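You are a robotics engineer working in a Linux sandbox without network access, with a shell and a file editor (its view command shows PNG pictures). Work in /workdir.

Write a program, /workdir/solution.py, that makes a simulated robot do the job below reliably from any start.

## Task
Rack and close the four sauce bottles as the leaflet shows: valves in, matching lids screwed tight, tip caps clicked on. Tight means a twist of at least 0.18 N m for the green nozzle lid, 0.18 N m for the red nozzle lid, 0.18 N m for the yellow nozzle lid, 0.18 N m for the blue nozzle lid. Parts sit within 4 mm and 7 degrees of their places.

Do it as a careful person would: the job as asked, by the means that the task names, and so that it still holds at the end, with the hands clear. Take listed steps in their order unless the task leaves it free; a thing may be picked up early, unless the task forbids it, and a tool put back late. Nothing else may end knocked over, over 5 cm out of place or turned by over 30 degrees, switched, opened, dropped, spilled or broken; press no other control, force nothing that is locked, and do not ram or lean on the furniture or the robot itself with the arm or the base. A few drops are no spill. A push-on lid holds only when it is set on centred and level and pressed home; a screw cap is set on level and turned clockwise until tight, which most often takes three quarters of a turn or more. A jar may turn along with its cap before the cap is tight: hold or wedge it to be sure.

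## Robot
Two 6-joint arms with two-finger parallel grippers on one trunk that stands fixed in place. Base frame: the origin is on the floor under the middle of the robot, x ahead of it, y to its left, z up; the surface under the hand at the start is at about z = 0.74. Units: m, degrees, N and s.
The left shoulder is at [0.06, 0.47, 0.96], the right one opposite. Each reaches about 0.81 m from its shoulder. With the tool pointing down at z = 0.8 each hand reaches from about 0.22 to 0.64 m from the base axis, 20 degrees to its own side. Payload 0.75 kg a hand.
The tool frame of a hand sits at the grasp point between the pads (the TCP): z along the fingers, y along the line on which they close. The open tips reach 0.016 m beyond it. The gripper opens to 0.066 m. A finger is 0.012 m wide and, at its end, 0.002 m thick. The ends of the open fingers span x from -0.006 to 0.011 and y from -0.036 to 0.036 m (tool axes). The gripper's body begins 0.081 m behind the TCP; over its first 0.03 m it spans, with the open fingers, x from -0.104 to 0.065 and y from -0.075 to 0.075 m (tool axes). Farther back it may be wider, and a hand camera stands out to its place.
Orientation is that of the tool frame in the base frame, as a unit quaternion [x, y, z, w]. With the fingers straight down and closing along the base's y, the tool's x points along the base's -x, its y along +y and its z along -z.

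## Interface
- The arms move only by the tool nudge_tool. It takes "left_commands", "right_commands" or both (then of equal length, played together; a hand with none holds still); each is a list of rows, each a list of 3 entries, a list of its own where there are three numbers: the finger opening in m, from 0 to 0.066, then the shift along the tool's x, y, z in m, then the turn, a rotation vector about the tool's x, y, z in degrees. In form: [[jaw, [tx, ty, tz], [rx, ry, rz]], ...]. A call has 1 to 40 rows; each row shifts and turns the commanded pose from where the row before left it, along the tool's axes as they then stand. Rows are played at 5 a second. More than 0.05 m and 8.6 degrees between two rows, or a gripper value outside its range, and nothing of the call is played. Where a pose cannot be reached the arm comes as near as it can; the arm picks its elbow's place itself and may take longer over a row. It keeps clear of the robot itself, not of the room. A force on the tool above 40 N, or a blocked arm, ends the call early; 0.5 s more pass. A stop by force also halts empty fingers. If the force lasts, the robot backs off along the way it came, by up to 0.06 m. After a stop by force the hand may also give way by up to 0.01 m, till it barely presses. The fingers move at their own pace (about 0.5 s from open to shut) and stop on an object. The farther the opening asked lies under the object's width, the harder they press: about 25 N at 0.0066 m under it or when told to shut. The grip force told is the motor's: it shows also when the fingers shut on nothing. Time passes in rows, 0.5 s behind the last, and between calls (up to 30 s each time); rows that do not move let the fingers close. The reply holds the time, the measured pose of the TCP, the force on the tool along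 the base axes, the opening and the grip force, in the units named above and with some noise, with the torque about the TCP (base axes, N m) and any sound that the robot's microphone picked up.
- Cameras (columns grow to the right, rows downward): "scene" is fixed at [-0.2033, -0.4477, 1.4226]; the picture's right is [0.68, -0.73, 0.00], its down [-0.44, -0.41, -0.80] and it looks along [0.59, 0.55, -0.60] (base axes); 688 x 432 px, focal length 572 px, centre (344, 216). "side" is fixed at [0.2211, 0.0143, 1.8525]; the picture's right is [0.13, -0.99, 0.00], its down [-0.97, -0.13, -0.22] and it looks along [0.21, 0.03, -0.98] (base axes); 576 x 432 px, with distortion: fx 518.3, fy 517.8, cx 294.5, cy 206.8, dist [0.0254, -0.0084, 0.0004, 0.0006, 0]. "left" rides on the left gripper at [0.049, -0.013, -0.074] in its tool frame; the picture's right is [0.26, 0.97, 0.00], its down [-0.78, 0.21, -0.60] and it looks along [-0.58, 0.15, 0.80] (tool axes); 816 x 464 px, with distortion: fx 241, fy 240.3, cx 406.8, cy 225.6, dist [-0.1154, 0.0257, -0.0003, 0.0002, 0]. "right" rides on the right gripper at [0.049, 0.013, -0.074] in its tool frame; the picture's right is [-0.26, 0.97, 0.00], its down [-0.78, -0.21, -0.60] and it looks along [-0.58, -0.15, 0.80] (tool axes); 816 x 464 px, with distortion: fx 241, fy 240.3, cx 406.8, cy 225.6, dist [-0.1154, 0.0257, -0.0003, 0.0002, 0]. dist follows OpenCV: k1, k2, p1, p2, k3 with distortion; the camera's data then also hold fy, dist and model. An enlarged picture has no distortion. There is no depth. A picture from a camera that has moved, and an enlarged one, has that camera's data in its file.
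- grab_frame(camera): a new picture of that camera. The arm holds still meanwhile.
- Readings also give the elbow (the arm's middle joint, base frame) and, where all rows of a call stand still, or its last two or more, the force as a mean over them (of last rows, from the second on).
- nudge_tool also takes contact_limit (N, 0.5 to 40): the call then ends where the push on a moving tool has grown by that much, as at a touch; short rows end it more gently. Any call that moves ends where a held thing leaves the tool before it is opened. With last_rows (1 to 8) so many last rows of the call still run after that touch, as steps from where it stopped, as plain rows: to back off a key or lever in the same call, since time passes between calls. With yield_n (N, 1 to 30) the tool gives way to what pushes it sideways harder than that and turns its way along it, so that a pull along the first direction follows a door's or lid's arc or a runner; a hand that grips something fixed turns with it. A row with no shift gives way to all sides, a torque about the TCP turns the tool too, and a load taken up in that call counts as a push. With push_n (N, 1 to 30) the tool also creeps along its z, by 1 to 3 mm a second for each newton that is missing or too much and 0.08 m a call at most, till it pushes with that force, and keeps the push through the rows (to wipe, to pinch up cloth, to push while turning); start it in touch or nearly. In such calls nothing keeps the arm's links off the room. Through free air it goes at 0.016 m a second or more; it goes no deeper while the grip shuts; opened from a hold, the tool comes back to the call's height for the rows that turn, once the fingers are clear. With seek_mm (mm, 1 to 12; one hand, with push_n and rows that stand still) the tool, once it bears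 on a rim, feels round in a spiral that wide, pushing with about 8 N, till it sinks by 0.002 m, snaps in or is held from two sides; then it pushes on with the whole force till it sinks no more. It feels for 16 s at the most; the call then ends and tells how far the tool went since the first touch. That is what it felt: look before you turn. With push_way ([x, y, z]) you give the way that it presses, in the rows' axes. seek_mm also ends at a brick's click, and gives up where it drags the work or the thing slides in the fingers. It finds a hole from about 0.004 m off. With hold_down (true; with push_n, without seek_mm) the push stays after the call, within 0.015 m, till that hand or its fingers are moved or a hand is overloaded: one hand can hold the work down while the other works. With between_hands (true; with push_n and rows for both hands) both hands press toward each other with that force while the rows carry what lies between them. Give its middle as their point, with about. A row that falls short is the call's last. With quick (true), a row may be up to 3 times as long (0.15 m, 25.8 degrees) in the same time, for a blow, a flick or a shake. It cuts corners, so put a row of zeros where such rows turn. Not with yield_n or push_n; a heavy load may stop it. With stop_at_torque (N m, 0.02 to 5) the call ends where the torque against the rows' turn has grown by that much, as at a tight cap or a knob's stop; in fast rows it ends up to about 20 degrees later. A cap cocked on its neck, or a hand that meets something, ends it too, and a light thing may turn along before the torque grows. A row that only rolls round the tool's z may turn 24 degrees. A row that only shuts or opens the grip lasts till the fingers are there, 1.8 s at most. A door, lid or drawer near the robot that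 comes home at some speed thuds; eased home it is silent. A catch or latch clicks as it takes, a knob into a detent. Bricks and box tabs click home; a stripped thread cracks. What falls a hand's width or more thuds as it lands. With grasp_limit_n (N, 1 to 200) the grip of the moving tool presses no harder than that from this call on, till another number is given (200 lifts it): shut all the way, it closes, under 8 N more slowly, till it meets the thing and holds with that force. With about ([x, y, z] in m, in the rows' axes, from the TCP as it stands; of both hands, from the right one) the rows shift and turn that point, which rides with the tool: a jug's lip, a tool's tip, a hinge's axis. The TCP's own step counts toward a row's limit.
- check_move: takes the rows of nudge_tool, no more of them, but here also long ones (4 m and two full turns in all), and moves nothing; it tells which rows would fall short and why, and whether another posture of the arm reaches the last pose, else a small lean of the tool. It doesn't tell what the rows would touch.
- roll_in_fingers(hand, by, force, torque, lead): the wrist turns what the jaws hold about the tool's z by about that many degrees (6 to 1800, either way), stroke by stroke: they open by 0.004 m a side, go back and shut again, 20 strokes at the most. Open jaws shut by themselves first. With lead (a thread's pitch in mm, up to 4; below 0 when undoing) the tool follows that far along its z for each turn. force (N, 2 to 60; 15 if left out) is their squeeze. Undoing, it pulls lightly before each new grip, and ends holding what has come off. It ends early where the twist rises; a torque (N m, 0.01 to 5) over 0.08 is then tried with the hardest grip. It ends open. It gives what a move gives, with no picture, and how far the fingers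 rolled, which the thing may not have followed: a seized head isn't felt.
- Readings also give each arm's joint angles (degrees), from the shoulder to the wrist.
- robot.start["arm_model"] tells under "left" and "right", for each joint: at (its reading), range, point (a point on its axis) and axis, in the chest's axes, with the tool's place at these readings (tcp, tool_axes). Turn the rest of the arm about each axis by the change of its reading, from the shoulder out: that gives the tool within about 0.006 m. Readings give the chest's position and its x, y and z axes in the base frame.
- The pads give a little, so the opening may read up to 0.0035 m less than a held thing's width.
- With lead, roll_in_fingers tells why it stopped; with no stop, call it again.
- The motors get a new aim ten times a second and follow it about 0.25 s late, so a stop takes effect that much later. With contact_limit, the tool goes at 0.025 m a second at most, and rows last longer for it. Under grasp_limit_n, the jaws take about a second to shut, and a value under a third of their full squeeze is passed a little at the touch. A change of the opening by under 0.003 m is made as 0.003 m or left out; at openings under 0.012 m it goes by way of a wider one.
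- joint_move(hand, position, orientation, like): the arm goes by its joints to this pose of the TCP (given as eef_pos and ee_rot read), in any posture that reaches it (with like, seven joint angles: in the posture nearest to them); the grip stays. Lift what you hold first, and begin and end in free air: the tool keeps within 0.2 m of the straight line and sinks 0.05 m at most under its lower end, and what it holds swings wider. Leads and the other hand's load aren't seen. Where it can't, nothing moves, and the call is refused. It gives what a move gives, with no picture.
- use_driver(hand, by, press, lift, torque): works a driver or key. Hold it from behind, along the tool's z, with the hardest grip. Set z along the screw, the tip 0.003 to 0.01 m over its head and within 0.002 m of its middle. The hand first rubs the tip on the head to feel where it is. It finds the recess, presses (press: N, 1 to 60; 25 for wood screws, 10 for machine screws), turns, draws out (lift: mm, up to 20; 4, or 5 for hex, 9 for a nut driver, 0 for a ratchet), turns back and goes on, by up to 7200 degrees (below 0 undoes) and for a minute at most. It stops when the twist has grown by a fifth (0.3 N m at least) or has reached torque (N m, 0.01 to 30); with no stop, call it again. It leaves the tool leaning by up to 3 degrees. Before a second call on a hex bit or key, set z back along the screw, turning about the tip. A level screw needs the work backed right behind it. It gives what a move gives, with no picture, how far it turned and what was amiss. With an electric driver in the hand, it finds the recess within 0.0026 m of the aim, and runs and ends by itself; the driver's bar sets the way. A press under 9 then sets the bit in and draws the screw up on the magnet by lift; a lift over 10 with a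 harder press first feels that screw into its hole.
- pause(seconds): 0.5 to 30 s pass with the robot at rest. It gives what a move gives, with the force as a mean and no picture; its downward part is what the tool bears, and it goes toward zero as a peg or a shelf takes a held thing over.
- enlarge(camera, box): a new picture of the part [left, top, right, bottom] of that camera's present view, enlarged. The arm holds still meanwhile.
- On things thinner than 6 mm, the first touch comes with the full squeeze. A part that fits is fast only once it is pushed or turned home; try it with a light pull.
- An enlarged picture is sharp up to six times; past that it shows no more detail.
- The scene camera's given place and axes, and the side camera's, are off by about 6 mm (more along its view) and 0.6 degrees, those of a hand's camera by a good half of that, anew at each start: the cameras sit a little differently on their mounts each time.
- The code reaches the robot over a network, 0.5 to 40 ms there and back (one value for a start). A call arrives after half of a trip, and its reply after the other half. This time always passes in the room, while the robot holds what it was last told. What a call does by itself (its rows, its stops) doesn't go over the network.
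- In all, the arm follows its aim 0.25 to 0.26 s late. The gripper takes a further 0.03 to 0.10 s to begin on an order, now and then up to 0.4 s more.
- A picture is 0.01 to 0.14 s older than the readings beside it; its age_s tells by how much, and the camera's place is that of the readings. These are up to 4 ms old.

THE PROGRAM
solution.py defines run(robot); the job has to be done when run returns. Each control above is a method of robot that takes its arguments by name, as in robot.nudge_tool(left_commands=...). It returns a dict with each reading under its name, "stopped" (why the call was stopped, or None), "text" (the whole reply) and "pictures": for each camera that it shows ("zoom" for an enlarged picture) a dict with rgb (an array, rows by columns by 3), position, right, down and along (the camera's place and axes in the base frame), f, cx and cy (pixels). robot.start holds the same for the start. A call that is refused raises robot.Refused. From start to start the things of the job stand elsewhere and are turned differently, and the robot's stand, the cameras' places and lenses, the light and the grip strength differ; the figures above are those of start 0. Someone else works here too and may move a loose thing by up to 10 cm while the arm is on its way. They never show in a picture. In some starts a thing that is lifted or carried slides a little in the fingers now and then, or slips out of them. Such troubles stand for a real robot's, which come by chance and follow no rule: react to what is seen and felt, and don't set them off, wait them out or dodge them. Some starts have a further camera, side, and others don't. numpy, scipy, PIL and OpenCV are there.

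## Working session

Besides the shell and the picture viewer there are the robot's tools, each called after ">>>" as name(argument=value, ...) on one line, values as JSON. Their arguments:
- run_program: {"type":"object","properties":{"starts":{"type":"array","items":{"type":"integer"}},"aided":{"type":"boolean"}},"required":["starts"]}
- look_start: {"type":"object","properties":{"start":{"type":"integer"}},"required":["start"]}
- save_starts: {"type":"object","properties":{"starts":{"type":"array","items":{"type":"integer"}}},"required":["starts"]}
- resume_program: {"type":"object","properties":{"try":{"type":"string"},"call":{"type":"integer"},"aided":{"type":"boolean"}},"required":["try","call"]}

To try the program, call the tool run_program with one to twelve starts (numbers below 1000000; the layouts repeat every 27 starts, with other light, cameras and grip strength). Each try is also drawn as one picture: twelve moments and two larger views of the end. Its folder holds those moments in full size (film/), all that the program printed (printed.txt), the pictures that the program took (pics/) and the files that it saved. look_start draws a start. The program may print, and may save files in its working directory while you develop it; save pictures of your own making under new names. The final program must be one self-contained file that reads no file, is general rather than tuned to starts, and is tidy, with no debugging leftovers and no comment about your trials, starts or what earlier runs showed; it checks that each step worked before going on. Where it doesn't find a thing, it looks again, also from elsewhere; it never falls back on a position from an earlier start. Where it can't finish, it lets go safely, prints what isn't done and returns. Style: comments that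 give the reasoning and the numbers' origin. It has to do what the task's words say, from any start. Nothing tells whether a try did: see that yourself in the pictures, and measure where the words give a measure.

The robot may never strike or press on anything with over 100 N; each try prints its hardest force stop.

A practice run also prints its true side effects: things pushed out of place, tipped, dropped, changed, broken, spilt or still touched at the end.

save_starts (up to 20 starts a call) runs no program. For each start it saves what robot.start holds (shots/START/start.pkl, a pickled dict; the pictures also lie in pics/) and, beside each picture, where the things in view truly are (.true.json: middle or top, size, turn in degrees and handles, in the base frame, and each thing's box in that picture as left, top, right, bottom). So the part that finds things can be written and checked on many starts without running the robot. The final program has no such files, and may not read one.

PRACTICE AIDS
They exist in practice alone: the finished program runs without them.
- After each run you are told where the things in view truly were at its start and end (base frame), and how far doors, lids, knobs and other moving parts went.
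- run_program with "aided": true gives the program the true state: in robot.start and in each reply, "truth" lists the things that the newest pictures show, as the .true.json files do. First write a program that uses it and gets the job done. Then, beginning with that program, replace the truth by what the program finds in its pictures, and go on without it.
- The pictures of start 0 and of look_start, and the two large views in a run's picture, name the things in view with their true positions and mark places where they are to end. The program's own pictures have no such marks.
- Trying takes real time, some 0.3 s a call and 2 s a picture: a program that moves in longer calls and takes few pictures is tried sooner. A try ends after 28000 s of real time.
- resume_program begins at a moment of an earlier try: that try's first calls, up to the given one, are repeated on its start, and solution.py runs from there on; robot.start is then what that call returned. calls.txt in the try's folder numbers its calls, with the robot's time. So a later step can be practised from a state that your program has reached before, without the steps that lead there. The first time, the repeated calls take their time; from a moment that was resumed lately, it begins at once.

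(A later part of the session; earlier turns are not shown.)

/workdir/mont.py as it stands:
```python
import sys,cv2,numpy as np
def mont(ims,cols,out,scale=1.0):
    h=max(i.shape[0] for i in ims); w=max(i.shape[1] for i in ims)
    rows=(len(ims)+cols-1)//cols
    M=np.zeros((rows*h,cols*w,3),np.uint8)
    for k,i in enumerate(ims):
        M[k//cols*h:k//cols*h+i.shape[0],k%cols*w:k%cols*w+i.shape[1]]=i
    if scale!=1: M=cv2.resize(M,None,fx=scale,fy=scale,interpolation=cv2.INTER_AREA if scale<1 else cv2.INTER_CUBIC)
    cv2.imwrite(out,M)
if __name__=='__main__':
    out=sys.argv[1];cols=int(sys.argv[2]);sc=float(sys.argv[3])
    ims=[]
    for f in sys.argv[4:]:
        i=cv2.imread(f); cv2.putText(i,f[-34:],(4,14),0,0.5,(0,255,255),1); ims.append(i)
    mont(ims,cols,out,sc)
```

```bash
cd /workdir && cat src/d_arm.py src/e_plan.py
```

```text
# ----------------------------------------------------------------------- arms

HANDS = ("left", "right")
OPEN = 0.066
# The degrees by which a hand may be tilted from straight down; backward, to get at things close to the arm's foot.
TILTS = np.arange(-30, 61, 5)
# Degrees by which each joint's aim must lead it before it slides, backward and forward, and
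# what each N m of the arm's weight adds to that; measured by stepping the joints to and fro.
SLACK = np.radians([[-0.17, -0.32, 0, -0.2, -0.05, -0.18], [0.17, 0.1, 0.25, 0.25, 0.3, 0.18]])
SLACK_PER_NM = np.radians([[0, -0.22, -0.28, 0, -0.5, 0], [0, -0.055, -0.1, 0, -0.4, 0]])
# N m per radian by which a joint's motor answers a lead of its aim.
STIFFNESS = np.array([70, 265, 227, 30, 100, 9])
# A joint nearer than this to its goal is left alone: about 0.3 mm at the fingers.
CLOSE_ENOUGH = np.radians([0.04, 0.04, 0.05, 0.1, 0.08, 0.15])


class Trouble(Exception):
    """A step did not work; the text says what was seen."""


class NoWay(Trouble):
    """An arm has not set out, since it has no free way."""


class Chain:
    """One arm's kinematics, from the joint axes that the robot tells at the start."""

    def __init__(self, model, chest):
        self.real = [k for k, axis in enumerate(model["axis"]) if any(axis)]
        self.home = np.radians(model["at"])[self.real]
        self.limits = np.radians(model["range"])[self.real]
        self.axes = unit(np.array(model["axis"], float)[self.real])
        self.points = np.array(model["point"])[self.real] + chest
        self.tool = pose(np.add(model["tcp"], chest), Rotation.from_matrix(np.array(model["tool_axes"]).T).as_matrix())
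        self.shoulder = self.points[1]

    def links(self, joints):
        """The tool's pose and each joint's point and axis at these joint angles."""
        moved, points, axes = np.eye(4), [], []
        for point, axis, angle in zip(self.points, self.axes, joints - self.home):
            points.append(moved[:3, :3] @ point + moved[:3, 3])
            axes.append(moved[:3, :3] @ axis)
            axes_turn = turn(axis * angle)
            moved = moved @ pose(point - axes_turn @ point, axes_turn)
        return moved @ self.tool, np.array(points), np.array(axes)

    def jacobian(self, joints):
        tool, points, axes = self.links(joints)
        return tool, np.hstack([np.cross(axes, tool[:3, 3] - points), axes]).T

    def solve(self, goal, joints):
        """Joint angles near the given ones that reach the goal, and the distance left."""
        joints = np.array(joints, float)
        for _ in range(40):
            tool, slopes = self.jacobian(joints)
            miss = np.r_[goal[:3, 3] - tool[:3, 3], turn_vector(goal[:3, :3] @ tool[:3, :3].T)]
            if np.abs(miss).max() < 1e-5:
                break
            step = np.linalg.solve(slopes.T @ slopes + 1e-5 * np.eye(6), slopes.T @ miss)
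            joints = np.clip(joints + step * min(1, 0.4 / np.abs(step).max()), *self.limits.T)
        return joints, np.abs(miss).max()

    def weight(self, joints):
        """Torque of the arm's own weight on each joint, for three masses of about 0.8 kg."""
        tool, points, axes = self.links(joints)
        masses = np.array([(points[1] + points[2]) / 2, (points[2] + points[4]) / 2, (points[4] + tool[:3, 3]) / 2])
        levers = np.cross(masses[None] - points[:, None], -8 * UP)
        return np.einsum("jmk,jk,jm->j", levers, axes, np.arange(6)[:, None] < [2, 3, 6])


def between(a, b, share):
    return pose(a[:3, 3] + share * (b[:3, 3] - a[:3, 3]),
                turn(share * turn_vector(b[:3, :3] @ a[:3, :3].T)) @ a[:3, :3])


def apart(a, b):
    """Metres and degrees between two poses."""
    return np.linalg.norm(b[:3, 3] - a[:3, 3]), np.degrees(np.linalg.norm(turn_vector(b[:3, :3] @ a[:3, :3].T)))


def eased(rows):
    """Shares of a move that would take so many rows at full speed, starting and ending gently."""
    count = int(np.ceil(rows + 1.5))
    speeds = np.minimum(np.minimum(np.arange(count) + 1, np.arange(count)[::-1] + 0.5) / 2.2, 1)
    while speeds.sum() / speeds.max() < rows:
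        speeds = np.insert(speeds, speeds.argmax(), speeds.max())
    return np.cumsum(speeds) / speeds.sum()


def spaced(corners, step=0.035, degrees=7.0):
    """One pose for each row along straight legs through the corners."""
    poses = []
    for a, b in zip(corners, corners[1:]):
        length, angle = apart(a, b)
        poses += [between(a, b, share) for share in eased(max(length / step, angle / degrees))]
    return poses


class Arm:
    """An arm as it truly stands. Its readings are corrected by a fitted error model, and its
    aim leads each joint by the slack that friction leaves."""

    def __init__(self, robot, hand):
        self.robot, self.hand = robot, hand
        self.side = 1 if hand == "left" else -1
        self.chain = Chain(robot.start["arm_model"][hand], np.array(robot.start["chest position"]))
        # Joint offsets, sag of each joint per N m, and shift and turn of the arm's foot.
        self.error = np.zeros(18)
        self.bias = np.zeros(6)
        self.jaw, self.load, self.heard = OPEN, 0.0, ""
        # The thing in the fingers, its pose in the tool's frame, and the pose from which it was taken.
        self.held = self.in_hand = self.source = None
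        # For each tilt, by how much room it is to be avoided since it led to trouble.
        self.dislike = np.zeros(len(TILTS))
        self.read(robot.start)
        self.aim = self.joints.copy()
        self.picture = View(robot.start["pictures"][hand])
        self.told_mounts = [inv(self.chain.links(self.joints)[0]) @ self.picture.told]
        self.mount = self.told_mounts[0]

    def read(self, reply):
        told = pose(reply[self.hand + "_eef_pos"], Rotation.from_quat(reply[self.hand + "_ee_rot"]).as_matrix())
        # The pose is told more finely than the joint angles are.
        self.angles = list(reply[self.hand + "_joint angles"])
        self.joints = self.chain.solve(told, np.radians(self.angles)[self.chain.real])[0]
        self.width = reply[self.hand + "_width"]
        self.squeeze = reply[self.hand + "_gripper_force"]
        self.force = np.array(reply.get(self.hand + "_mean force", reply[self.hand + "_contact_force"]))
        self.moment = np.array(reply[self.hand + "_moment"])

    def foot(self, error):
        return pose(self.chain.shoulder) @ twist(error[12:]) @ pose(-self.chain.shoulder)

    def tool_at(self, joints, error=None, weight=None):
        error = self.error if error is None else error
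        weight = self.chain.weight(joints) if weight is None else weight
        return self.foot(error) @ self.chain.links(joints + error[:6] + error[6:12] * weight)[0]

    @property
    def tool(self):
        return self.tool_at(self.joints)

    def joints_for(self, goal, near):
        """The readings at which the tool truly stands at the goal."""
        offsets = self.error[:6] + self.error[6:12] * self.chain.weight(near)
        true, miss = self.chain.solve(inv(self.foot(self.error)) @ goal, near + offsets)
        if miss > 3 * MM:
            raise Trouble(f"the {self.hand} arm cannot reach {goal[:3, 3].round(3)}")
        return true - self.error[:6] - self.error[6:12] * self.chain.weight(true - offsets)

    def aims(self, poses, push=(0, 0, 0), torque=(0, 0, 0)):
        """Joint aims that lead the tool through the poses while it bears its load and
        exerts a force and a torque."""
        self.origin = last = self.joints
        aims = []
        for goal, push in zip(poses, np.broadcast_to(push, (len(poses), 3))):
            joints = self.joints_for(goal, last)
            slack = SLACK + SLACK_PER_NM * self.chain.weight(joints) + self.bias
            way = np.sign(joints - last) * (np.abs(joints - last) > CLOSE_ENOUGH)
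            # A joint that is to stand still is aimed at the middle of its slack.
            last = np.where(way, joints, last)
            wrench = np.r_[np.add(push, self.load * UP), torque]
            aims.append(last + slack.mean(0) + way * (slack[1] - slack[0]) / 2
                        + self.chain.jacobian(joints)[1].T @ wrench / STIFFNESS)
            self.way, self.goal = way, last
        return aims

    def learn(self):
        """After a move through free air, lead the joints that fell short by a little more."""
        moved = (np.abs(self.goal - self.origin) > np.radians(0.15)) & (self.way != 0)
        self.bias = 0.95 * self.bias + 0.2 * moved * np.clip(self.goal - self.joints, -0.01, 0.01)

    def rows_needed(self, aim):
        """How many rows the way to a joint aim takes. The elbow's friction reads as a force on the tool
        that grows with its speed and as the arm gets straight: some 32 N at the pace allowed here."""
        (a, _, _), (b, points, _) = self.chain.links(self.aim), self.chain.links(aim)
        length, angle = apart(a, b)
        bend = np.degrees(np.arccos(unit(points[2] - points[1]) @ unit(points[4] - points[2])))
        return int(max(length / 0.046, angle / 8.2, np.degrees(abs(aim - self.aim)[2]) / max(2, (bend - 22) / 4))) + 1

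    def rows(self, aim, count):
        """So many rows of nudge_tool that lead to a joint aim."""
        poses = [self.chain.links(joints)[0] for joints in np.linspace(self.aim, aim, count + 1)]
        steps = [untwist(inv(a) @ b).round(9) for a, b in itertools.pairwise(poses)]
        self.aim = aim
        return [[float(self.jaw), step[:3].tolist(), np.degrees(step[3:]).tolist()] for step in steps]

    def anchor(self):
        """Tell the arm its aim outright: at the start and after a stop it is not known."""
        slack = SLACK + SLACK_PER_NM * self.chain.weight(self.joints)
        self.aim = self.joints + slack.mean(0) + self.chain.jacobian(self.joints)[1][2] * self.load / STIFFNESS
        goal = self.chain.links(self.aim)[0]
        try:
            self.read(self.robot.joint_move(hand=self.hand, position=goal[:3, 3].tolist(), like=self.angles,
                                            orientation=Rotation.from_matrix(goal[:3, :3]).as_quat().tolist()))
        except self.robot.Refused:
            self.aim = self.joints

    def move(self, *corners, step=0.04, degrees=7.5):
        """Go through free air along straight legs."""
        play({self: self.aims(spaced([self.tool, *corners], step, degrees))})
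        self.learn()

    def settle(self, goal, point=(0, 0, 0), across=0.7 * MM, upright=1.2 * MM):
        """Go to a near goal and correct until the point (tool axes) stands there."""
        for _ in range(5):
            miss = carry(self.tool, point) - carry(goal, point)
            if np.hypot(*miss[:2]) < across and abs(miss[2]) < upright and apart(self.tool, goal)[1] < 1:
                break
            self.move(goal, step=0.015)

    def grip(self, jaw, **options):
        self.jaw = jaw
        play({self: []}, **options)

    def view(self, box=None):
        """A picture of the hand's camera, or of a box in it, placed by the arm's true pose."""
        if box is None:
            picture = self.robot.grab_frame(camera=self.hand)["pictures"][self.hand]
        else:
            picture = self.robot.enlarge(camera=self.hand, box=box)["pictures"]["zoom"]
        view = View(picture, gains=self.picture.gains)
        # The camera's told place is fresher and finer than the last move's readings.
        self.told_mounts.append(inv(self.chain.links(self.joints)[0]) @ view.told)
        first = self.told_mounts[0]
        usual = first @ twist(np.median([untwist(inv(first) @ m) for m in self.told_mounts], axis=0))
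        self.joints = view.joints = self.chain.solve(view.told @ inv(usual), self.joints)[0]
        view.arm, view.width = self, self.width
        self.place_view(view)
        return view

    def place_view(self, view):
        tool = self.tool_at(view.joints)
        view.eye = tool @ self.mount
        view.blockers = [(block, tool @ pose((0, side * view.width / 2, 0))) for side, block in FINGERS]

    def zoom(self, points):
        """An enlarged picture that holds these points with some room around them."""
        self.picture.eye = self.tool @ self.mount
        uv = np.clip(self.picture.project(points), 0, self.picture.size)
        size = self.picture.size
        # Past six times an enlarged picture shows no more detail.
        half = size / 2 * min(1, max(1 / 6, ((np.ptp(uv, axis=0) + 16) / size).max()))
        middle = np.clip((uv.min(0) + uv.max(0)) / 2, half, size - half)
        return self.view([int(v) for v in np.r_[middle - half, middle + half]])


def play(aims, still=1, **options):
    """Play joint aims on one arm or on both in step. Each moving row shakes the arm a
    little, so still rows follow."""
    rows = {arm: [] for arm in aims}
    for k in range(max(map(len, aims.values())) + still):
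        goals = {arm: path[k] if k < len(path) else arm.aim for arm, path in aims.items()}
        count = max(arm.rows_needed(goal) for arm, goal in goals.items())
        for arm, goal in goals.items():
            rows[arm] += arm.rows(goal, count)
    robot = arm.robot
    for first in range(0, len(rows[arm]), 40):
        try:
            reply = robot.nudge_tool(**{arm.hand + "_commands": own[first:first + 40] for arm, own in rows.items()},
                                     **options)
        except robot.Refused as refusal:
            raise Trouble(f"a move was refused: {refusal}") from None
        for arm in aims:
            arm.read(reply)
            arm.heard += reply["text"]
        if reply["stopped"]:
            raise Trouble(f"a move was stopped: {reply['stopped']}")


# ------------------------------------------------------------------- planning

# The room that the arms keep on their ways where they can: calibration leaves about 2 mm, and
# the soft joints stray by up to 10 mm in a fast move.
MARGIN = 0.016
# Upper arm, forearm, and wrist to TCP, from the arm's model.
UPPER_ARM, FOREARM, HAND = 0.3059, 0.3, 0.1997
# Balls (x, y, z, radius in mm, tool axes) that cover a shut finger and the gripper's body,
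# after pictures of one hand taken from the side.
FINGER_BALLS = np.array([(1.5, 1.3, 14, 2.3), (6.5, 1.3, 14, 2.3), (-1, 3.5, 7, 3.5), (8, 3.5, 7, 3.5),
                         (-3, 6, -2, 5), (8, 6, -2, 5), (-6, 9, -13, 7), (9, 9, -13, 7),
                         (-10, 12, -27, 10), (9, 12, -27, 10), (-16, 17, -45, 14), (13, 17, -45, 14),
                         (-16, 18, -65, 15), (13, 18, -65, 15)]) * MM
BODY_BALLS = np.array([(x, y, -95, 17) for x in (-30, 14) for y in (-62, -31, 0, 31, 62)]
                      + [(54, 14, -91, 18), (54, -14, -91, 18), (-62, 0, -122, 30), (-95, 0, -125, 34),
                         (-116, 0, -125, 30), (0, 0, -135, 42), (0, 0, -185, 42)]) * MM


def box(x0, x1, y0, y1, top):
    return Block([(x / MM, y / MM, z / MM) for x in (x0, x1) for y in (y0, y1) for z in (0.3, top)]), pose()


# The table, and the plank that carries the arms, as the fixed cameras show them.
FURNITURE = [box(-1, 2, -2, 2, TABLE), box(-1, 0.17, -2, 2, 0.835)]
# The other kit on the table, from the rack's middle: its low parts, its tall ones, its leaflet.
NEIGHBOURS = [box(-0.28, 0.4, 0.43, 1.2, 0.79), box(-0.28, 0.4, 0.52, 1.2, 0.88), box(0.11, 0.4, 0.485, 1.2, 1.0)]
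# The table's front and right edges from the rack's middle.
EDGES = np.array([-0.28, -0.385])


def posture(arm, tools):
    """For many tool poses: elbow, wrist, and the metres to spare before the arm no longer takes
    them with ease. The wrist stays bent, since near straight its two rolls would have to spin."""
    shoulder, z = arm.chain.shoulder, tools[:, :3, 2]
    wrist = tools[:, :3, 3] - HAND * z
    span = wrist - shoulder
    length = np.linalg.norm(span, axis=1)
    outward = unit(span * [1, 1, 0])
    rise = np.arcsin(span[:, 2] / length) + np.arccos(np.clip(
        (UPPER_ARM ** 2 + length ** 2 - FOREARM ** 2) / (2 * UPPER_ARM * length), -1, 1))
    elbow = shoulder + UPPER_ARM * (np.cos(rise)[:, None] * outward + np.sin(rise)[:, None] * UP)
    forearm = unit(wrist - elbow)
    hinge = unit(np.cross(forearm, z))
    cosines = [(forearm * z).sum(1), (hinge * np.cross(UP, outward)).sum(1), (hinge * tools[:, :3, 1]).sum(1)]
    bend, arm_roll, hand_roll = np.degrees(np.arccos(np.clip(cosines, -1, 1)))
    # The arm is straight at 0.606 m, and its shoulder ends 9 degrees over level. A degree of the
    # shoulder's counts as 3 mm, one of the wrist's as about 1 mm.
    spare = [0.602 - length, length - 0.24, np.hypot(span[:, 0], span[:, 1]) - 0.11, (np.degrees(rise) - 10) * 3 * MM,
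             (bend - 10) * 0.6 * MM, (122 - bend) * MM, (105 - arm_roll) * MM, (165 - hand_roll) * MM]
    return elbow, wrist, np.min(spare, axis=0)


def finger_balls(jaw):
    return np.vstack([(FINGER_BALLS + [0, jaw / 2, 0, 0]) * [1, side, 1, 1] for side in (1, -1)])


def arm_balls(arm, tools, jaw, held=None):
    """Middles (pose, ball, axis) and radii of the balls that cover an arm and what it holds."""
    own = [finger_balls(jaw), BODY_BALLS]
    if held is not None:
        thing, in_hand = held
        own.append(np.c_[carry(in_hand, thing.shape.skin), np.full(len(thing.shape.skin), 1 * MM)])
    own = np.vstack(own)
    middles = own[:, :3] @ tools[:, :3, :3].transpose(0, 2, 1) + tools[:, None, :3, 3]
    elbow, wrist, _ = posture(arm, tools)
    shares = np.linspace(0, 1, 6)[:, None]
    forearm = wrist[:, None] + shares * (elbow - wrist)[:, None]
    return np.concatenate([middles, forearm], axis=1), np.r_[own[:, 3], np.full(len(shares), 0.04)]


def clearance(arm, tools, jaw, obstacles, held=None, other=None):
    """For each tool pose, the least gap (up to 0.04 m) between the arm with what it holds and
    the obstacles, the other arm or the end of its reach; -1 beyond that end."""
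    tools = np.reshape(tools, (-1, 4, 4))
    spare = posture(arm, inv(arm.foot(arm.error)) @ tools)[2]
    easy = spare > 0
    gaps = np.full(len(tools), -1.0)
    if not easy.any():
        return gaps
    middles, radii = arm_balls(arm, tools[easy], jaw, held)
    points, radii = middles.reshape(-1, 3), np.tile(radii, len(middles))
    least = np.full(len(points), 0.04)
    for shape, at in obstacles:
        corners = carry(at, shape.corners)
        near = np.flatnonzero(points[:, 2] - radii < corners[:, 2].max() + 0.04)
        near = near[np.maximum(corners.min(0) - points[near], points[near] - corners.max(0)).max(1) < radii[near] + 0.04]
        if len(near):
            least[near] = np.minimum(least[near], shape.distance(carry(inv(at), points[near])) - radii[near])
    if other is not None:
        theirs, sizes = arm_balls(other, other.tool[None], other.jaw)
        near = np.flatnonzero((np.abs(points - theirs[0].mean(0)) < np.ptp(theirs[0], axis=0) + 0.15).all(1))
        if len(near):
            # The robot keeps some room between its arms by itself, so leave it 0.02 m more.
            least[near] = np.minimum(least[near], (cdist(points[near], theirs[0]) - sizes).min(1) - radii[near] - 0.02)
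    gaps[easy] = np.minimum(least.reshape(len(middles), -1).min(1), 4 * MM + 2 * spare[easy])
    return gaps


def blend(a, b, shares, long_way=False):
    """The poses at these shares of the straight leg from a to b, turning the short or the long way round."""
    vector = turn_vector(b[:3, :3] @ a[:3, :3].T)
    poses = np.tile(np.eye(4), (len(shares), 1, 1))
    poses[:, :3, 3] = a[:3, 3] + np.outer(shares, b[:3, 3] - a[:3, 3])
    poses[:, :3, :3] = Rotation.from_rotvec(np.outer(shares, vector - 2 * np.pi * long_way * unit(vector))).as_matrix() @ a[:3, :3]
    return poses


def along(a, b):
    """Poses about 0.01 m apart on the leg from a to b; the hand's body is 0.15 m from its TCP."""
    length, angle = apart(a, b)
    return blend(a, b, np.linspace(0, 1, int((length + 0.15 * np.radians(angle)) / 0.01) + 2))


def route(start, goal, gaps, edges=None, long_way=False):
    """Corners of a short path with room to spare by gaps(poses), or None. Given the table's
    edges it keeps low and within them, so that a thing which slips does not fall far."""
    ends, low = np.array([start, goal]), edges is not None
    end_gaps = gaps(ends)
    if end_gaps[1] < 0:
        return None

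    def leg_gap(a, b):
        # An arm may leave from wherever it stands.
        return gaps(along(a, b)[int(np.array_equal(a, start)):]).min()

    if leg_gap(start, goal) > min(MARGIN, np.abs(end_gaps).min() - 2 * MM) and (not low or apart(start, goal)[0] < 0.12):
        return [goal]
    # A lattice through the goal, and a column over the start; the tool turns as it gets on.
    cell = np.array([0.025, 0.025, 0.02])
    first = np.floor((ends[:, :3, 3].min(0) - (0.13, 0.1, 0) - goal[:3, 3]) / cell)
    last = np.ceil((ends[:, :3, 3].max(0) + (0.1, 0.1, 0.15) - goal[:3, 3]) / cell)
    steps = np.array([s for s in itertools.product(*map(np.arange, first, last + 1)) if any(s)])
    places = np.vstack([ends[:, :3, 3], start[:3, 3] + np.outer(np.arange(1, 8) * cell[2], UP), goal[:3, 3] + steps * cell])
    from_ends = cdist(places * [1, 1, 0.3], ends[:, :3, 3] * [1, 1, 0.3]) + 1e-9
    nodes = blend(start, goal, from_ends[:, 0] / from_ends.sum(1), long_way)
    nodes[:, :3, 3] = places
    nodes[:2] = ends
    room = np.r_[np.abs(end_gaps).clip(3 * MM, 0.04), gaps(nodes[2:])]
    nodes, room = nodes[room >= 3 * MM], room[room >= 3 * MM]
    places = nodes[:, :3, 3]
    toll = 1 + (np.maximum(MARGIN + 4 * MM - room, 0) / 0.005) ** 2
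    if low:
        toll += 25 * (places[:, 2] - places[:, 2].min()) + 40 * np.maximum(edges + 0.07 - places[:, :2], 0).max(1)
    pairs = KDTree(places).query_pairs(0.043, output_type="ndarray")
    costs = np.linalg.norm(places[pairs[:, 0]] - places[pairs[:, 1]], axis=1) * toll[pairs].sum(1)
    for _ in range(12):
        graph = csr_matrix((costs, pairs.T), shape=(len(nodes),) * 2)
        before = dijkstra(graph, directed=False, indices=1, return_predecessors=True)[1]
        if before[0] < 0:
            break
        path = [0]
        while path[-1] != 1:
            path.append(before[path[-1]])
        # Straighten it: from each corner go to the farthest node that loses no room and no lowness.
        corners = [0]
        while corners[-1] < len(path) - 1:
            i = corners[-1]
            for j in range(len(path) - 1, i, -1):
                part = path[i:j + 1]
                rise = np.linspace(*places[[path[i], path[j]], 2], len(part)) - places[part, 2]
                needed = max(min(MARGIN, room[part].min() - 2 * MM), 1 * MM) if j > i + 1 else 1 * MM
                if (not low or rise.max() < 0.015) and leg_gap(nodes[path[i]], nodes[path[j]]) >= needed:
                    corners.append(j)
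                    break
            else:
                costs[(pairs == sorted(path[i:i + 2])).all(1)] = np.inf
                break
        else:
            return [nodes[path[k]] for k in corners[1:]]
    # The short way round may lead through the end of the wrist's range.
    return None if long_way or apart(start, goal)[1] < 90 else route(start, goal, gaps, edges, True)
```

```bash
cd /workdir && cat exp/hooks.py exp/devwrap.py dev.py && ls runs/035_start49/fit | tail -60 | tr '\n' ' '; grep -n "match\|examine" runs/035_start49/dev.txt | head -80
```

```text
# ---- dev hooks: logging and checkpoints from outside
def _mm(v): return np.round(np.asarray(v)*1000,1).tolist()
def _wrap(cls,name,before=None,after=None):
    f=getattr(cls,name)
    def g(self,*a,**k):
        if before: before(self,*a,**k)
        r=f(self,*a,**k)
        if after: after(self,r,*a,**k)
        return r
    setattr(cls,name,g)
_print=print
def print(*a,**k):
    if k: return _print(*a,**k)
    log('!!',*a); t=' '.join(str(x)[:110] for x in a)
    if t not in _SAID and len(_SAID)<7 or t[:3] in('All','Not'): _SAID.add(t); _print(f'[{NOW[0]}]',t)
_SAID=set()
_fit_thing=fit_thing; _LAST=[None]; SHOTS=True
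def fit_thing(view,thing,blockers,*a,**k):
    r=_fit_thing(view,thing,blockers,*a,**k); _LAST[0]=(view,blockers,r); return r
def _look_after(self,fit,arm,thing,reach,spread,points=None,view=None,frame=None):
    log('  look',arm.hand[0],thing.name,'held' if arm.held is thing else '',round(fit.share,2),fit.count,(untwist(inv(thing.frame if frame is None else frame)@fit.frame)*np.repeat([1000,57.3],3)).round(1))
    if SHOTS: shot(_LAST[0][0],thing,fit,_LAST[0][1])
_wrap(Bench,'look',None,_look_after)
def _gone_before(self,view,part): _LAST[0]=None
def _gone_after(self,r,view,part):
    if _LAST[0] is not None or r: log('  gone?',part.name,r,_LAST[0] and (round(_LAST[0][2].share,2),_LAST[0][2].count))
_wrap(Bench,'gone',_gone_before,_gone_after)
_wrap(Bench,'detect',None,lambda s,r,chart,kind: r and log('detect',[(p.name,_mm(p.place[:2])) for p in r]))
_wrap(Bench,'candidates',None,lambda s,r,chart,votes,like,count: log('  cand',like.name,[(round(a,2),round(b,2)) for a,b,c in r]))
_wrap(Job,'seek',lambda s,kind: s.lost() and log('SEEK',kind,[(p.name,s.sought[p]) for p in s.lost()]))
_wrap(Job,'fetch',lambda s,p,m: log('FETCH',p.name,_mm(p.place),'angle',p.angle,m.arm.hand,'tilt',round(tilt_of(m.take)),round(tilt_of(m.put)),'h',round(np.degrees(yaw_of(m.take))),round(np.degrees(yaw_of(m.put))),'room',_mm(m.room),'to',_mm(carry(m.put,PAD))))
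_wrap(Job,'grasp',None,lambda s,r,p,m: log('  grasped w',_mm(m.arm.width),'sq',m.arm.squeeze,'pad-part',_mm(carry(m.arm.tool,PAD)-p.place)))
_wrap(Job,'lower',lambda s,arm,g,**k: log('  lower from',_mm(foot(arm)-g[:3,3])),lambda s,r,arm,g,**k: log('  lowered',_mm(foot(arm)-g[:3,3]),arm.force))
_wrap(Job,'insert',None,lambda s,r,arm,*a: log('  inserted',_mm(foot(arm)-r),'lean',round(lean(arm.tool@arm.in_hand),1)))
_wrap(Job,'locate',None,lambda s,r,arm,p,*a: log('  stands',p.name,_mm(p.place)))
_wrap(Job,'click',None,lambda s,r,arm: log('  click',r,arm.force))
_wrap(Job,'strokes',None,lambda s,r,lid: log('STROKES',lid.name,r[0].hand,*r[1:]))
_wrap(Job,'stroke',None,lambda s,r,arm,lid,grip,span,press,*n: log('  stroke',press,r,'z',_mm(lid.place[2]),'w',_mm(arm.width)))
_wrap(Job,'swing',None,lambda s,r,arm,grip,first,last,press=0,readings=1: readings>1 and not press and log('  idle',r))
_wrap(Job,'examine',lambda s,p,place,rests: log('EXAMINE',p.name,_mm(place),rests),lambda s,r,p,place,rests: log('  examined',r,p.angle,_mm(p.place),round(np.degrees(yaw_of(p.frame)))))
_wrap(Job,'stand_up',lambda s,p: log('STAND UP',p.name,p.angle))
_wrap(Job,'relocate',lambda s,p,m: log('RELOCATE',p.name))
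_match=match
def match(view,guess,blockers,reach):
    r=_match(view,guess,blockers,reach)
    if reach<0.005:
        log('   match',guess.angle,round(np.degrees(yaw_of(guess.frame))),_mm(guess.place),round(r,2),_LAST[0][2].count)
        if r>_BEST.get(NOW[0],-1): _BEST[NOW[0]]=r; shot(view,guess,_LAST[0][2],blockers)
    return r
_BEST={}
_wrap(Job,'hang_plate',None,lambda s,r,*a: log('hang',r))
_wrap(Job,'plate_grips',None,lambda s,r,but=(): but or log('  plate room',_mm(r[0])))
_wrap(Job,'recover',lambda s: log('RECOVER'))
def _assemble_before(s,kind,colour,patient):
    if CHECKPOINTS and s.robot.n-s.__dict__.get('ck',-99)>20: s.ck=s.robot.n; s.sightings=[]; checkpoint(s,kind+colour)
    log('=====',kind,colour,'cpu',round(_tm.process_time()),'real',round(_tm.time()-s.robot.t0))
CHECKPOINTS=True
_wrap(Job,'assemble',_assemble_before)
_settle=Arm.settle
def _settle2(self,goal,point=(0,0,0),*a,**k):
    n=NOW[0]; _settle(self,goal,point,*a,**k); log('  settle',NOW[0]-n,_mm(carry(self.tool,point)-carry(goal,point)))
Arm.settle=_settle2
_survey=Bench.survey
Bench.survey=lambda s: None if s.leaflet else _survey(s)
_run=run
def run(robot):
    global JOB
    job=resume(robot) if robot.start['clock']>1 else None
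    if job is None: R=Logged(robot); job=Job(R); job.robot=R
    JOB=job; Job.__new__=lambda c,*a: job if a else object.__new__(c); Job.__init__=lambda *a: None
    try: _run(job.robot)
    except Exception: _print(_tb.format_exc()[-900:]); log(_tb.format_exc())
    log('END cpu',round(_tm.process_time()),'real',round(_tm.time()-job.robot.t0))


# ======================= DEV ONLY =======================
import pickle as _pk, time as _tm, os as _os, traceback as _tb, sys as _sys, types as _ty, io as _io
class Logged:
    def __init__(s, robot, n0=0):
        s._r=robot; s.start=robot.start; s.Refused=robot.Refused; s.n=n0; s.t0=_tm.time(); s.truth=robot.start.get('truth')
        s.f=open('calls.pkl','wb'); s._dump('start',{},robot.start)
    def _dump(s,name,k,r):
        q=r if isinstance(r,str) else {**{a:b for a,b in r.items() if a!='pictures'},'pictures':{c:{a:b for a,b in v.items() if a!='rgb'} for c,v in r.get('pictures',{}).items()}}
        _pk.dump((s.n,name,k,q,_tm.time()-s.t0),s.f); s.f.flush()
    def __getattr__(s,name):
        if name.startswith('_'): raise AttributeError(name)
        def call(**k):
            s.n+=1
            try: r=getattr(s._r,name)(**k)
            except s._r.Refused as e: s._dump(name,k,str(e)); raise
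            s._dump(name,k,r); NOW[0]=s.n
            if r.get('truth'): s.truth=r['truth']
            return r
        return call
_LOG=[None]; NOW=[0]
def log(*a):
    if _LOG[0] is None: _LOG[0]=open('dev.txt','w')
    print(f'[{NOW[0]}]',*[np.round(x,4).tolist() if isinstance(x,(np.ndarray,float)) else x for x in a],file=_LOG[0],flush=True)
_NAMED={}
def _named():
    G=globals(); N={k:v for k,v in G.items() if (k!="Job" or isinstance(v,type)) and isinstance(v,type) and v.__module__==__name__ or type(v).__name__ in('Round','Slab','Block','Wires')}
    N.update({('BODIES',k):v for k,v in BODIES.items()}); N.update({('FINGERS',k):v[1] for k,v in enumerate(FINGERS)}); return N
def _mk(c): return c.__new__(c)
class _P(_pk.Pickler):
    def __init__(s,f,robot): super().__init__(f); s.ids={id(v):k for k,v in _named().items()}; s.ids[id(robot)]='robot'; s.ids[id(_mk)]='_mk'
    def persistent_id(s,o): return s.ids.get(id(o))
    def reducer_override(s,o):
        if isinstance(o,View):
            d={k:v for k,v in o.__dict__.items() if k not in('smooth','hsv','rgb','cache')}; d['rgb']=o.rgb.astype(np.uint8); return _mk,(View,),d
        return NotImplemented
class _U(_pk.Unpickler):
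    def __init__(s,f,robot): super().__init__(f); s.N=_named(); s.N['robot']=robot; s.N['_mk']=_mk
    def persistent_load(s,k): return s.N[k]
def _setstate(s,d): s.__dict__.update(d); s.rgb=s.rgb.astype(np.float32); s.smooth=cv2.GaussianBlur(s.rgb,(0,0),0.8)
def save_job(job,tag):
    with open(f'job_{tag}_{job.robot.n}.pkl','wb') as f: _P(f,job.robot).dump(job)
    log('checkpoint',tag)
def load_job(path,robot=None):
    View.__setstate__=_setstate
    try: return _U(open(path,'rb'),robot).load()
    finally: del View.__setstate__
def shot(view,thing,fit,blockers):
    img=cv2.convertScaleAbs(view.rgb[:,:,::-1],alpha=1.25); P,T=visible_edges(view,fit.frame,thing.bodies,blockers,7)
    if len(P):
        for u,v in view.project(carry(fit.frame,P)): cv2.circle(img,(int(u*16),int(v*16)),16,(255,0,255) if thing.colour=='yellow' or thing.kind=='valve' else (0,255,255),-1,cv2.LINE_AA,4)
    cv2.putText(img,f'{NOW[0]} {thing.name} {fit.share:.2f}',(8,26),0,0.9,(255,255,0),2)
    _os.makedirs('fit',exist_ok=True); cv2.imwrite(f'fit/{NOW[0]:04d}_{thing.kind}.jpg',img)
def resume(robot):
    """the job of the newest checkpoint whose arms stand as they do now"""
    import glob
    for f in sorted(glob.glob('/workdir/runs/*/job_*.pkl'),reverse=True):
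        try: key=_pk.load(open(f.replace('.pkl','.key'),'rb'))
        except Exception: continue
        if abs(key[0]-robot.start['clock'])<0.25 and np.abs(np.array(key[1])-np.r_[robot.start['left_eef_pos'],robot.start['right_eef_pos']]).max()<0.002:
            R=Logged(robot,int(f.split('_')[-1][:-4])); NOW[0]=R.n; job=load_job(f,R); log('resumed',f)
            for a in job.arms: a.read(robot.start)
            return job
    return None
def checkpoint(job,tag):
    r=job.robot.pause(seconds=0.5)
    for a in job.arms: a.read(r)
    save_job(job,tag); _pk.dump((r['clock'],np.r_[r['left_eef_pos'],r['right_eef_pos']]),open(f'job_{tag}_{job.robot.n}.key','wb'))
def state(arm,tag=''):
    log(tag,arm.hand,'tool',(arm.tool[:3,3]*1000).round(1),'F',arm.force,'M',arm.moment,'w',round(arm.width*1000,1),'sq',arm.squeeze,'lead',np.degrees(arm.aim-arm.joints).round(2))
def begin(robot):
    job=resume(robot) if robot.start['clock']>1 else None
    global JOB; JOB=job
    if job: return job
    JOB=job=Job(Logged(robot))
    for arm in job.arms: arm.anchor()
    play({arm:arm.aims(spaced([arm.tool,pose(UP*max(0,1.05-arm.tool[2,3]))@arm.tool,job.home(arm)],0.04,7.5)) for arm in job.arms})
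    job.find_rack()
    for arm in job.arms: job.look_around(arm)
    job.survey(); job.views=[]; job.sightings=[]; checkpoint(job,'survey')
    return job
import json,glob,pickle,cv2,numpy as np
from mont import mont
np.set_printoptions(suppress=True,precision=4,linewidth=170)
def loadpic(f):
    c=json.load(open(f.replace('.png','.json')))
    c={k:(np.array(v,float) if isinstance(v,list) else v) for k,v in c.items()}
    c['rgb']=cv2.imread(f)[:,:,::-1].copy(); return c
def truth(s):
    T={}
    for f in glob.glob(f'/workdir/shots/{s%27}/pics/*.true.json'):
        for t in json.load(open(f))['things']: T[(t['name'],tuple(t['centre']))]=t
    return list(T.values())
def ortho(c,z,x0,x1,y0,y1,res):
    import sys; sys.path.insert(0,'/workdir/exp'); from base import project
    X,Y=np.meshgrid(np.arange(x1,x0,-res),np.arange(y1,y0,-res),indexing='ij')
    uv=project(c,np.stack([X.ravel(),Y.ravel(),np.full(X.size,z)],1)).astype(np.float32).reshape(*X.shape,2)
    return cv2.remap(c['rgb'][:,:,::-1].copy(),uv[...,0],uv[...,1],cv2.INTER_LINEAR)
from lib import *
def draw(view,frame,bodies,blockers=(),img=None,col=(0,255,255),gain=1.3):
    if img is None: img=cv2.convertScaleAbs(view.rgb[:,:,::-1],alpha=gain)
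    P,T=visible_edges(view,frame,bodies,blockers,5)
    if len(P):
      for u,v in view.project(carry(frame,P)): cv2.circle(img,(int(u*16),int(v*16)),10,col,-1,cv2.LINE_AA,4)
    return img
SHAPES={'bottle':BOTTLE,'valve':VALVE,'lid':LID,'cap':CAP}
def true_bodies(s):
    return [(SHAPES[t['name'].split()[-1]],level(*t['centre'][:2])) for t in truth(s) if 'plate' not in t['name']]
RACKS=pickle.load(open('/workdir/racks.pkl','rb'))
def rack_bodies(F): return [(BASE,F)]+[(POST,F@pose((0,y,BASE.height))) for y in POSTS]
def true_scene(s,rack=None):
    x,y,a=RACKS[s%27]; F=level(x,y,yaw=np.radians(a)) if rack is None else rack
    pl=[t for t in truth(s) if 'plate' in t['name']][0]
    B=true_bodies(s)+rack_bodies(F)+[(PLATE,level(*pl['centre'][:2],yaw=np.radians(pl['yaw']+90)))]
    M=[(c,carry(F,[-0.05,y,0.008]),0.066*0.018*0.8) for c,y in zip(COLOURS,SLOTS)]
    for t in truth(s):
        n=t['name'].split(); c=t['centre']
        if n[-1]=='valve': M.append(('orange',np.array([*c[:2],0.75]),0.0012))
        if n[-1]=='lid': M.append((n[0],np.array([*c[:2],0.757]),0.0023))
        if n[-1]=='cap': M.append((n[0],np.array([*c[:2],0.75]),0.0003))
    return B,M
GRID=np.array([(x,y,0.74) for x in np.arange(0.3,0.65,0.015) for y in np.arange(-0.3,0.4,0.015)])
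exec(open('/workdir/exp/devwrap.py').read().replace("v.__module__==__name__","v.__module__=='lib'"))
def log(*a): print(*[np.round(x,4).tolist() if isinstance(x,(np.ndarray,float)) else x for x in a])
def jobof(run,tag,k=-1): return load_job(sorted(glob.glob(f'/workdir/runs/{run}/job_{tag}_*.pkl'),key=lambda f:int(f.split('_')[-1][:-4]))[k])
def calls(run):
    f=open(f'/workdir/runs/{run}/calls.pkl','rb'); L=[]
    while True:
        try: L.append(pickle.load(f))
        except EOFError: return L
def tile(imgs,cols,scale,out):
    h,w=imgs[0].shape[:2]; imgs=[cv2.resize(i,(int(w*scale),int(h*scale)),interpolation=cv2.INTER_AREA) for i in imgs]
    while len(imgs)%cols: imgs.append(np.zeros_like(imgs[0]))
    cv2.imwrite(out,np.vstack([np.hstack(imgs[i:i+cols]) for i in range(0,len(imgs),cols)]))
def overlay(v,things,gain=1.2):
    img=cv2.convertScaleAbs(v.rgb[:,:,::-1],alpha=gain)
    for t in things: draw(v,t.frame,t.bodies,bodies_of(things,[t]),img)
    return img
def true_things(s):
    T=[]
    for t in truth(s):
        n=t['name'].split(); k=n[-1]
        if k=='plate': T.append(Thing(k,level(*t['centre'][:2],yaw=np.radians(t['yaw']+90))))
        else: T.append(Thing(k,level(*t['centre'][:2]),{'mint':'green','mustard':'yellow','aioli':'blue','drip':'orange'}.get(n[0],n[0])))
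    return T

import lib; lib.log=log
def picmap(run):
    import os
    L=calls(run); files=sorted([f for f in glob.glob(f'/workdir/runs/{run}/pics/*.png') if not os.path.basename(f).startswith('000_')],key=lambda f:int(os.path.basename(f).split('_')[0]))
    P=[(c[0],p) for c in L[1:] if not isinstance(c[3],str) for p in c[3]['pictures'].values()]
    return {n:(f,p) for (n,p),f in zip(P,files[len(files)-len(P):])}
0630_lid.jpg 0637_lid.jpg 0644_lid.jpg 0651_lid.jpg 0658_lid.jpg 0669_lid.jpg 0678_lid.jpg 0687_lid.jpg 0691_cap.jpg 0693_cap.jpg 0700_cap.jpg 0702_cap.jpg 0703_lid.jpg 0707_cap.jpg 0712_cap.jpg 0715_cap.jpg 0717_cap.jpg 0725_cap.jpg 0727_cap.jpg 0728_lid.jpg 0734_cap.jpg 0740_cap.jpg 0744_cap.jpg 0746_cap.jpg 0747_cap.jpg 0754_cap.jpg 0757_cap.jpg 0758_cap.jpg 0762_cap.jpg 0765_cap.jpg 0767_cap.jpg 0772_cap.jpg 0774_cap.jpg 0775_lid.jpg 0781_cap.jpg 0786_cap.jpg 0813_cap.jpg 0815_cap.jpg 0817_cap.jpg 0819_cap.jpg 0820_cap.jpg 0845_cap.jpg 0848_cap.jpg 0850_cap.jpg 0852_cap.jpg 0865_cap.jpg 0867_cap.jpg 0868_cap.jpg 0892_cap.jpg 0895_cap.jpg 0897_cap.jpg 0899_cap.jpg 0912_cap.jpg 0914_cap.jpg 0926_cap.jpg 0927_cap.jpg 0929_cap.jpg 0930_cap.jpg 0943_cap.jpg 0950_cap.jpg 515:[813]    match 0 0 [213.0, 64.5, 744.2] 0.65 177
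516:[813]    match 90 166 [211.3, 66.3, 731.4] 0.22 77
517:[813]    match 90 56 [215.3, 67.9, 735.2] 0.28 122
518:[813]    match 90 109 [214.5, 62.7, 740.8] 0.24 83
519:[813]    match 90 -15 [211.3, 66.1, 736.1] 0.23 78
520:[813]    match 180 0 [213.9, 65.6, 725.7] 0.98 171
521:[815]    match 0 0 [214.0, 64.4, 741.1] 0.56 167
522:[815]    match 90 163 [210.6, 66.9, 731.2] 0.21 93
523:[815]    match 90 55 [215.7, 68.4, 733.6] 0.22 64
524:[815]    match 90 106 [213.2, 60.3, 738.8] 0.17 62
525:[815]    match 90 -16 [211.1, 66.1, 737.6] 0.17 55
526:[815]    match 180 0 [213.7, 64.1, 720.9] 0.35 95
527:[815]   examined True 180 [213.7, 64.1, 720.9] 0
540:[845]    match 0 0 [212.9, 64.6, 744.0] 0.64 181
541:[845]    match 90 -67 [213.3, 66.7, 736.2] 0.28 118
542:[845]    match 90 -75 [213.4, 67.0, 735.8] 0.28 106
543:[845]    match 90 63 [214.6, 67.7, 734.8] 0.23 99
544:[845]    match 90 79 [214.1, 68.2, 734.3] 0.25 108
545:[845]    match 180 0 [213.8, 65.9, 725.6] 0.77 135
546:[848]    match 0 0 [213.0, 64.1, 744.0] 0.31 90
547:[848]    match 90 -67 [213.2, 66.7, 736.9] 0.2 53
548:[848]    match 90 -77 [214.3, 65.9, 737.0] 0.21 55
549:[848]    match 90 61 [217.3, 64.5, 738.9] 0.21 86
550:[848]    match 90 76 [212.9, 70.6, 734.5] 0.23 72
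551:[848]    match 180 0 [213.3, 63.8, 727.6] 0.25 81
552:[848]   examined True 180 [213.3, 63.8, 727.6] 0
575:[892]    match 0 0 [216.0, 66.5, 733.8] 0.53 136
576:[892]    match 90 84 [213.8, 64.4, 739.6] 0.24 83
577:[892]    match 90 -114 [214.9, 68.8, 743.8] 0.25 106
578:[892]    match 90 -96 [213.8, 63.5, 739.8] 0.25 85
579:[892]    match 90 -96 [213.8, 63.5, 739.7] 0.25 85
580:[892]    match 180 0 [215.7, 66.3, 725.6] 0.72 127
581:[895]    match 0 0 [216.9, 61.4, 737.1] 0.23 63
582:[895]    match 90 82 [211.0, 65.2, 737.8] 0.19 61
583:[895]    match 90 -116 [212.4, 69.0, 743.6] 0.26 74
584:[895]    match 90 -96 [210.8, 63.7, 738.8] 0.23 60
585:[895]    match 90 -96 [210.7, 63.7, 738.8] 0.22 57
586:[895]    match 180 0 [214.6, 64.7, 727.4] 0.24 78
587:[895]   examined True 180 [214.6, 64.7, 727.4] 0
```

```bash
cd /workdir && python3 mont.py v/a.png 3 0.6 runs/035_start49/fit/0813_cap.jpg runs/035_start49/fit/0815_cap.jpg runs/035_start49/fit/0817_cap.jpg runs/035_start49/fit/0845_cap.jpg runs/035_start49/fit/0848_cap.jpg runs/035_start49/fit/0895_cap.jpg runs/035_start32/fit/0663_cap.jpg runs/035_start32/fit/0738_cap.jpg; sed -n 495,540p runs/035_start49/dev.txt; grep -n "match\|examine\|EXAM\|SEEK" runs/035_start32/dev.txt | head -60
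```

```text
[772]   look l green cap held 0.67 198 [1.1, -0.0, -0.6, -0.2, 0.1, -0.0]
[774]   look l green cap held 0.48 142 [0.0, 0.1, -0.1, 0.3, -0.1, 0.0]
[775]   look l green lid  0.6 374 [0.7, -0.4, 0.3, -0.2, -0.4, -0.0]
[778]   settle 2 [0.1, 0.3, -0.8]
[779]   lower from [0.0, 0.0, -0.0]
[780]   lowered [0.1, -0.5, -1.8] [5.6, -3.6, 2.2]
[781]   look l green cap held 0.48 140 [-0.0, 0.0, 0.1, 0.2, -0.0, 0.0]
[781]   inserted [0.3, 0.2, 0.3] lean 0.2
[783]   click True [-9.0, 6.2, -5.1]
[786]   look l green cap  0.52 211 [-1.0, -0.6, -0.8, -0.2, 2.0, 0.0]
[786]   stands green cap [456.5, 188.6, 913.9]
[787] checkpoint capblue
[787] ===== cap blue cpu 80 real 1691
[787] FETCH blue cap [259.8, 106.5, 740.0] angle 0 right tilt 20 20 h 110 50 room 15.0 to [456.8, -26.6, 926.2]
[790]   gone? blue cap True None
[790] !! no longer where it was: blue cap
[790] RECOVER
[794] ===== cap blue cpu 80 real 1703
[794] SEEK cap [('blue cap', 0)]
[810] EXAMINE blue cap [213.8, 64.6, 740.0] [90, 180]
[813]    match 0 0 [213.0, 64.5, 744.2] 0.65 177
[813]    match 90 166 [211.3, 66.3, 731.4] 0.22 77
[813]    match 90 56 [215.3, 67.9, 735.2] 0.28 122
[813]    match 90 109 [214.5, 62.7, 740.8] 0.24 83
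[813]    match 90 -15 [211.3, 66.1, 736.1] 0.23 78
[813]    match 180 0 [213.9, 65.6, 725.7] 0.98 171
[815]    match 0 0 [214.0, 64.4, 741.1] 0.56 167
[815]    match 90 163 [210.6, 66.9, 731.2] 0.21 93
[815]    match 90 55 [215.7, 68.4, 733.6] 0.22 64
[815]    match 90 106 [213.2, 60.3, 738.8] 0.17 62
[815]    match 90 -16 [211.1, 66.1, 737.6] 0.17 55
[815]    match 180 0 [213.7, 64.1, 720.9] 0.35 95
[815]   examined True 180 [213.7, 64.1, 720.9] 0
[815] STAND UP blue cap 180
[815] FETCH blue cap [213.7, 64.1, 720.9] angle 180 left tilt 15 15 h -180 -80 room 11.5 to [308.8, -27.9, 749.0]
[817]   look l blue cap  0.83 45 [0.8, 0.4, 14.5, 0.1, 0.9, 0.0]
[817]   stands blue cap [212.9, 63.7, 735.5]
[819]   look l blue cap  0.32 137 [5.6, 1.1, -1.4, -0.1, -1.0, 0.0]
[820]   look l blue cap  0.35 102 [5.6, 1.1, -1.5, -0.3, -0.8, 0.0]
[820] !! the blue cap is not seen where it was
[820] RECOVER
[825] checkpoint capblue
[825] ===== cap blue cpu 90 real 1756
[825] SEEK cap [('blue cap', 0)]
[841] EXAMINE blue cap [213.8, 64.6, 740.0] [90, 180]
[845]    match 0 0 [212.9, 64.6, 744.0] 0.64 181
428:[644] SEEK cap [('red cap', 0)]
429:[660] EXAMINE red cap [235.6, -210.8, 740.0] [90, 180]
430:[663]    match 0 0 [235.5, -212.1, 744.0] 0.39 120
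431:[663]    match 90 -152 [235.4, -212.5, 735.7] 0.26 90
432:[663]    match 90 -152 [235.4, -212.5, 735.7] 0.25 89
433:[663]    match 90 -15 [238.0, -212.6, 747.9] 0.2 89
434:[663]    match 90 -156 [235.9, -212.2, 733.3] 0.24 85
435:[663]    match 180 0 [235.9, -212.0, 735.8] 0.33 86
436:[663]   examined False 0 [293.5, -167.9, 740.0] 130
441:[719] SEEK cap [('red cap', 1)]
442:[735] EXAMINE red cap [235.6, -210.8, 740.0] [90, 180]
443:[738]    match 0 0 [235.8, -212.3, 744.3] 0.39 119
444:[738]    match 90 42 [237.6, -212.1, 732.1] 0.24 107
445:[738]    match 90 -152 [236.5, -212.3, 732.9] 0.26 90
446:[738]    match 90 35 [236.3, -212.2, 736.0] 0.19 84
447:[738]    match 90 -153 [236.7, -212.2, 731.2] 0.25 89
448:[738]    match 180 0 [236.2, -212.2, 736.1] 0.33 87
449:[738]   examined False 0 [293.5, -167.9, 740.0] 130
454:[794] SEEK cap [('red cap', 2)]
476:[825] SEEK cap [('red cap', 2)]
497:[854] SEEK cap [('red cap', 2)]
519:[884] SEEK cap [('red cap', 2)]
523:[888] SEEK cap [('red cap', 2)]
527:[888] SEEK cap [('red cap', 2)]
531:[888] SEEK cap [('red cap', 2)]
535:[888] SEEK cap [('red cap', 2)]
539:[888] SEEK cap [('red cap', 2)]
```

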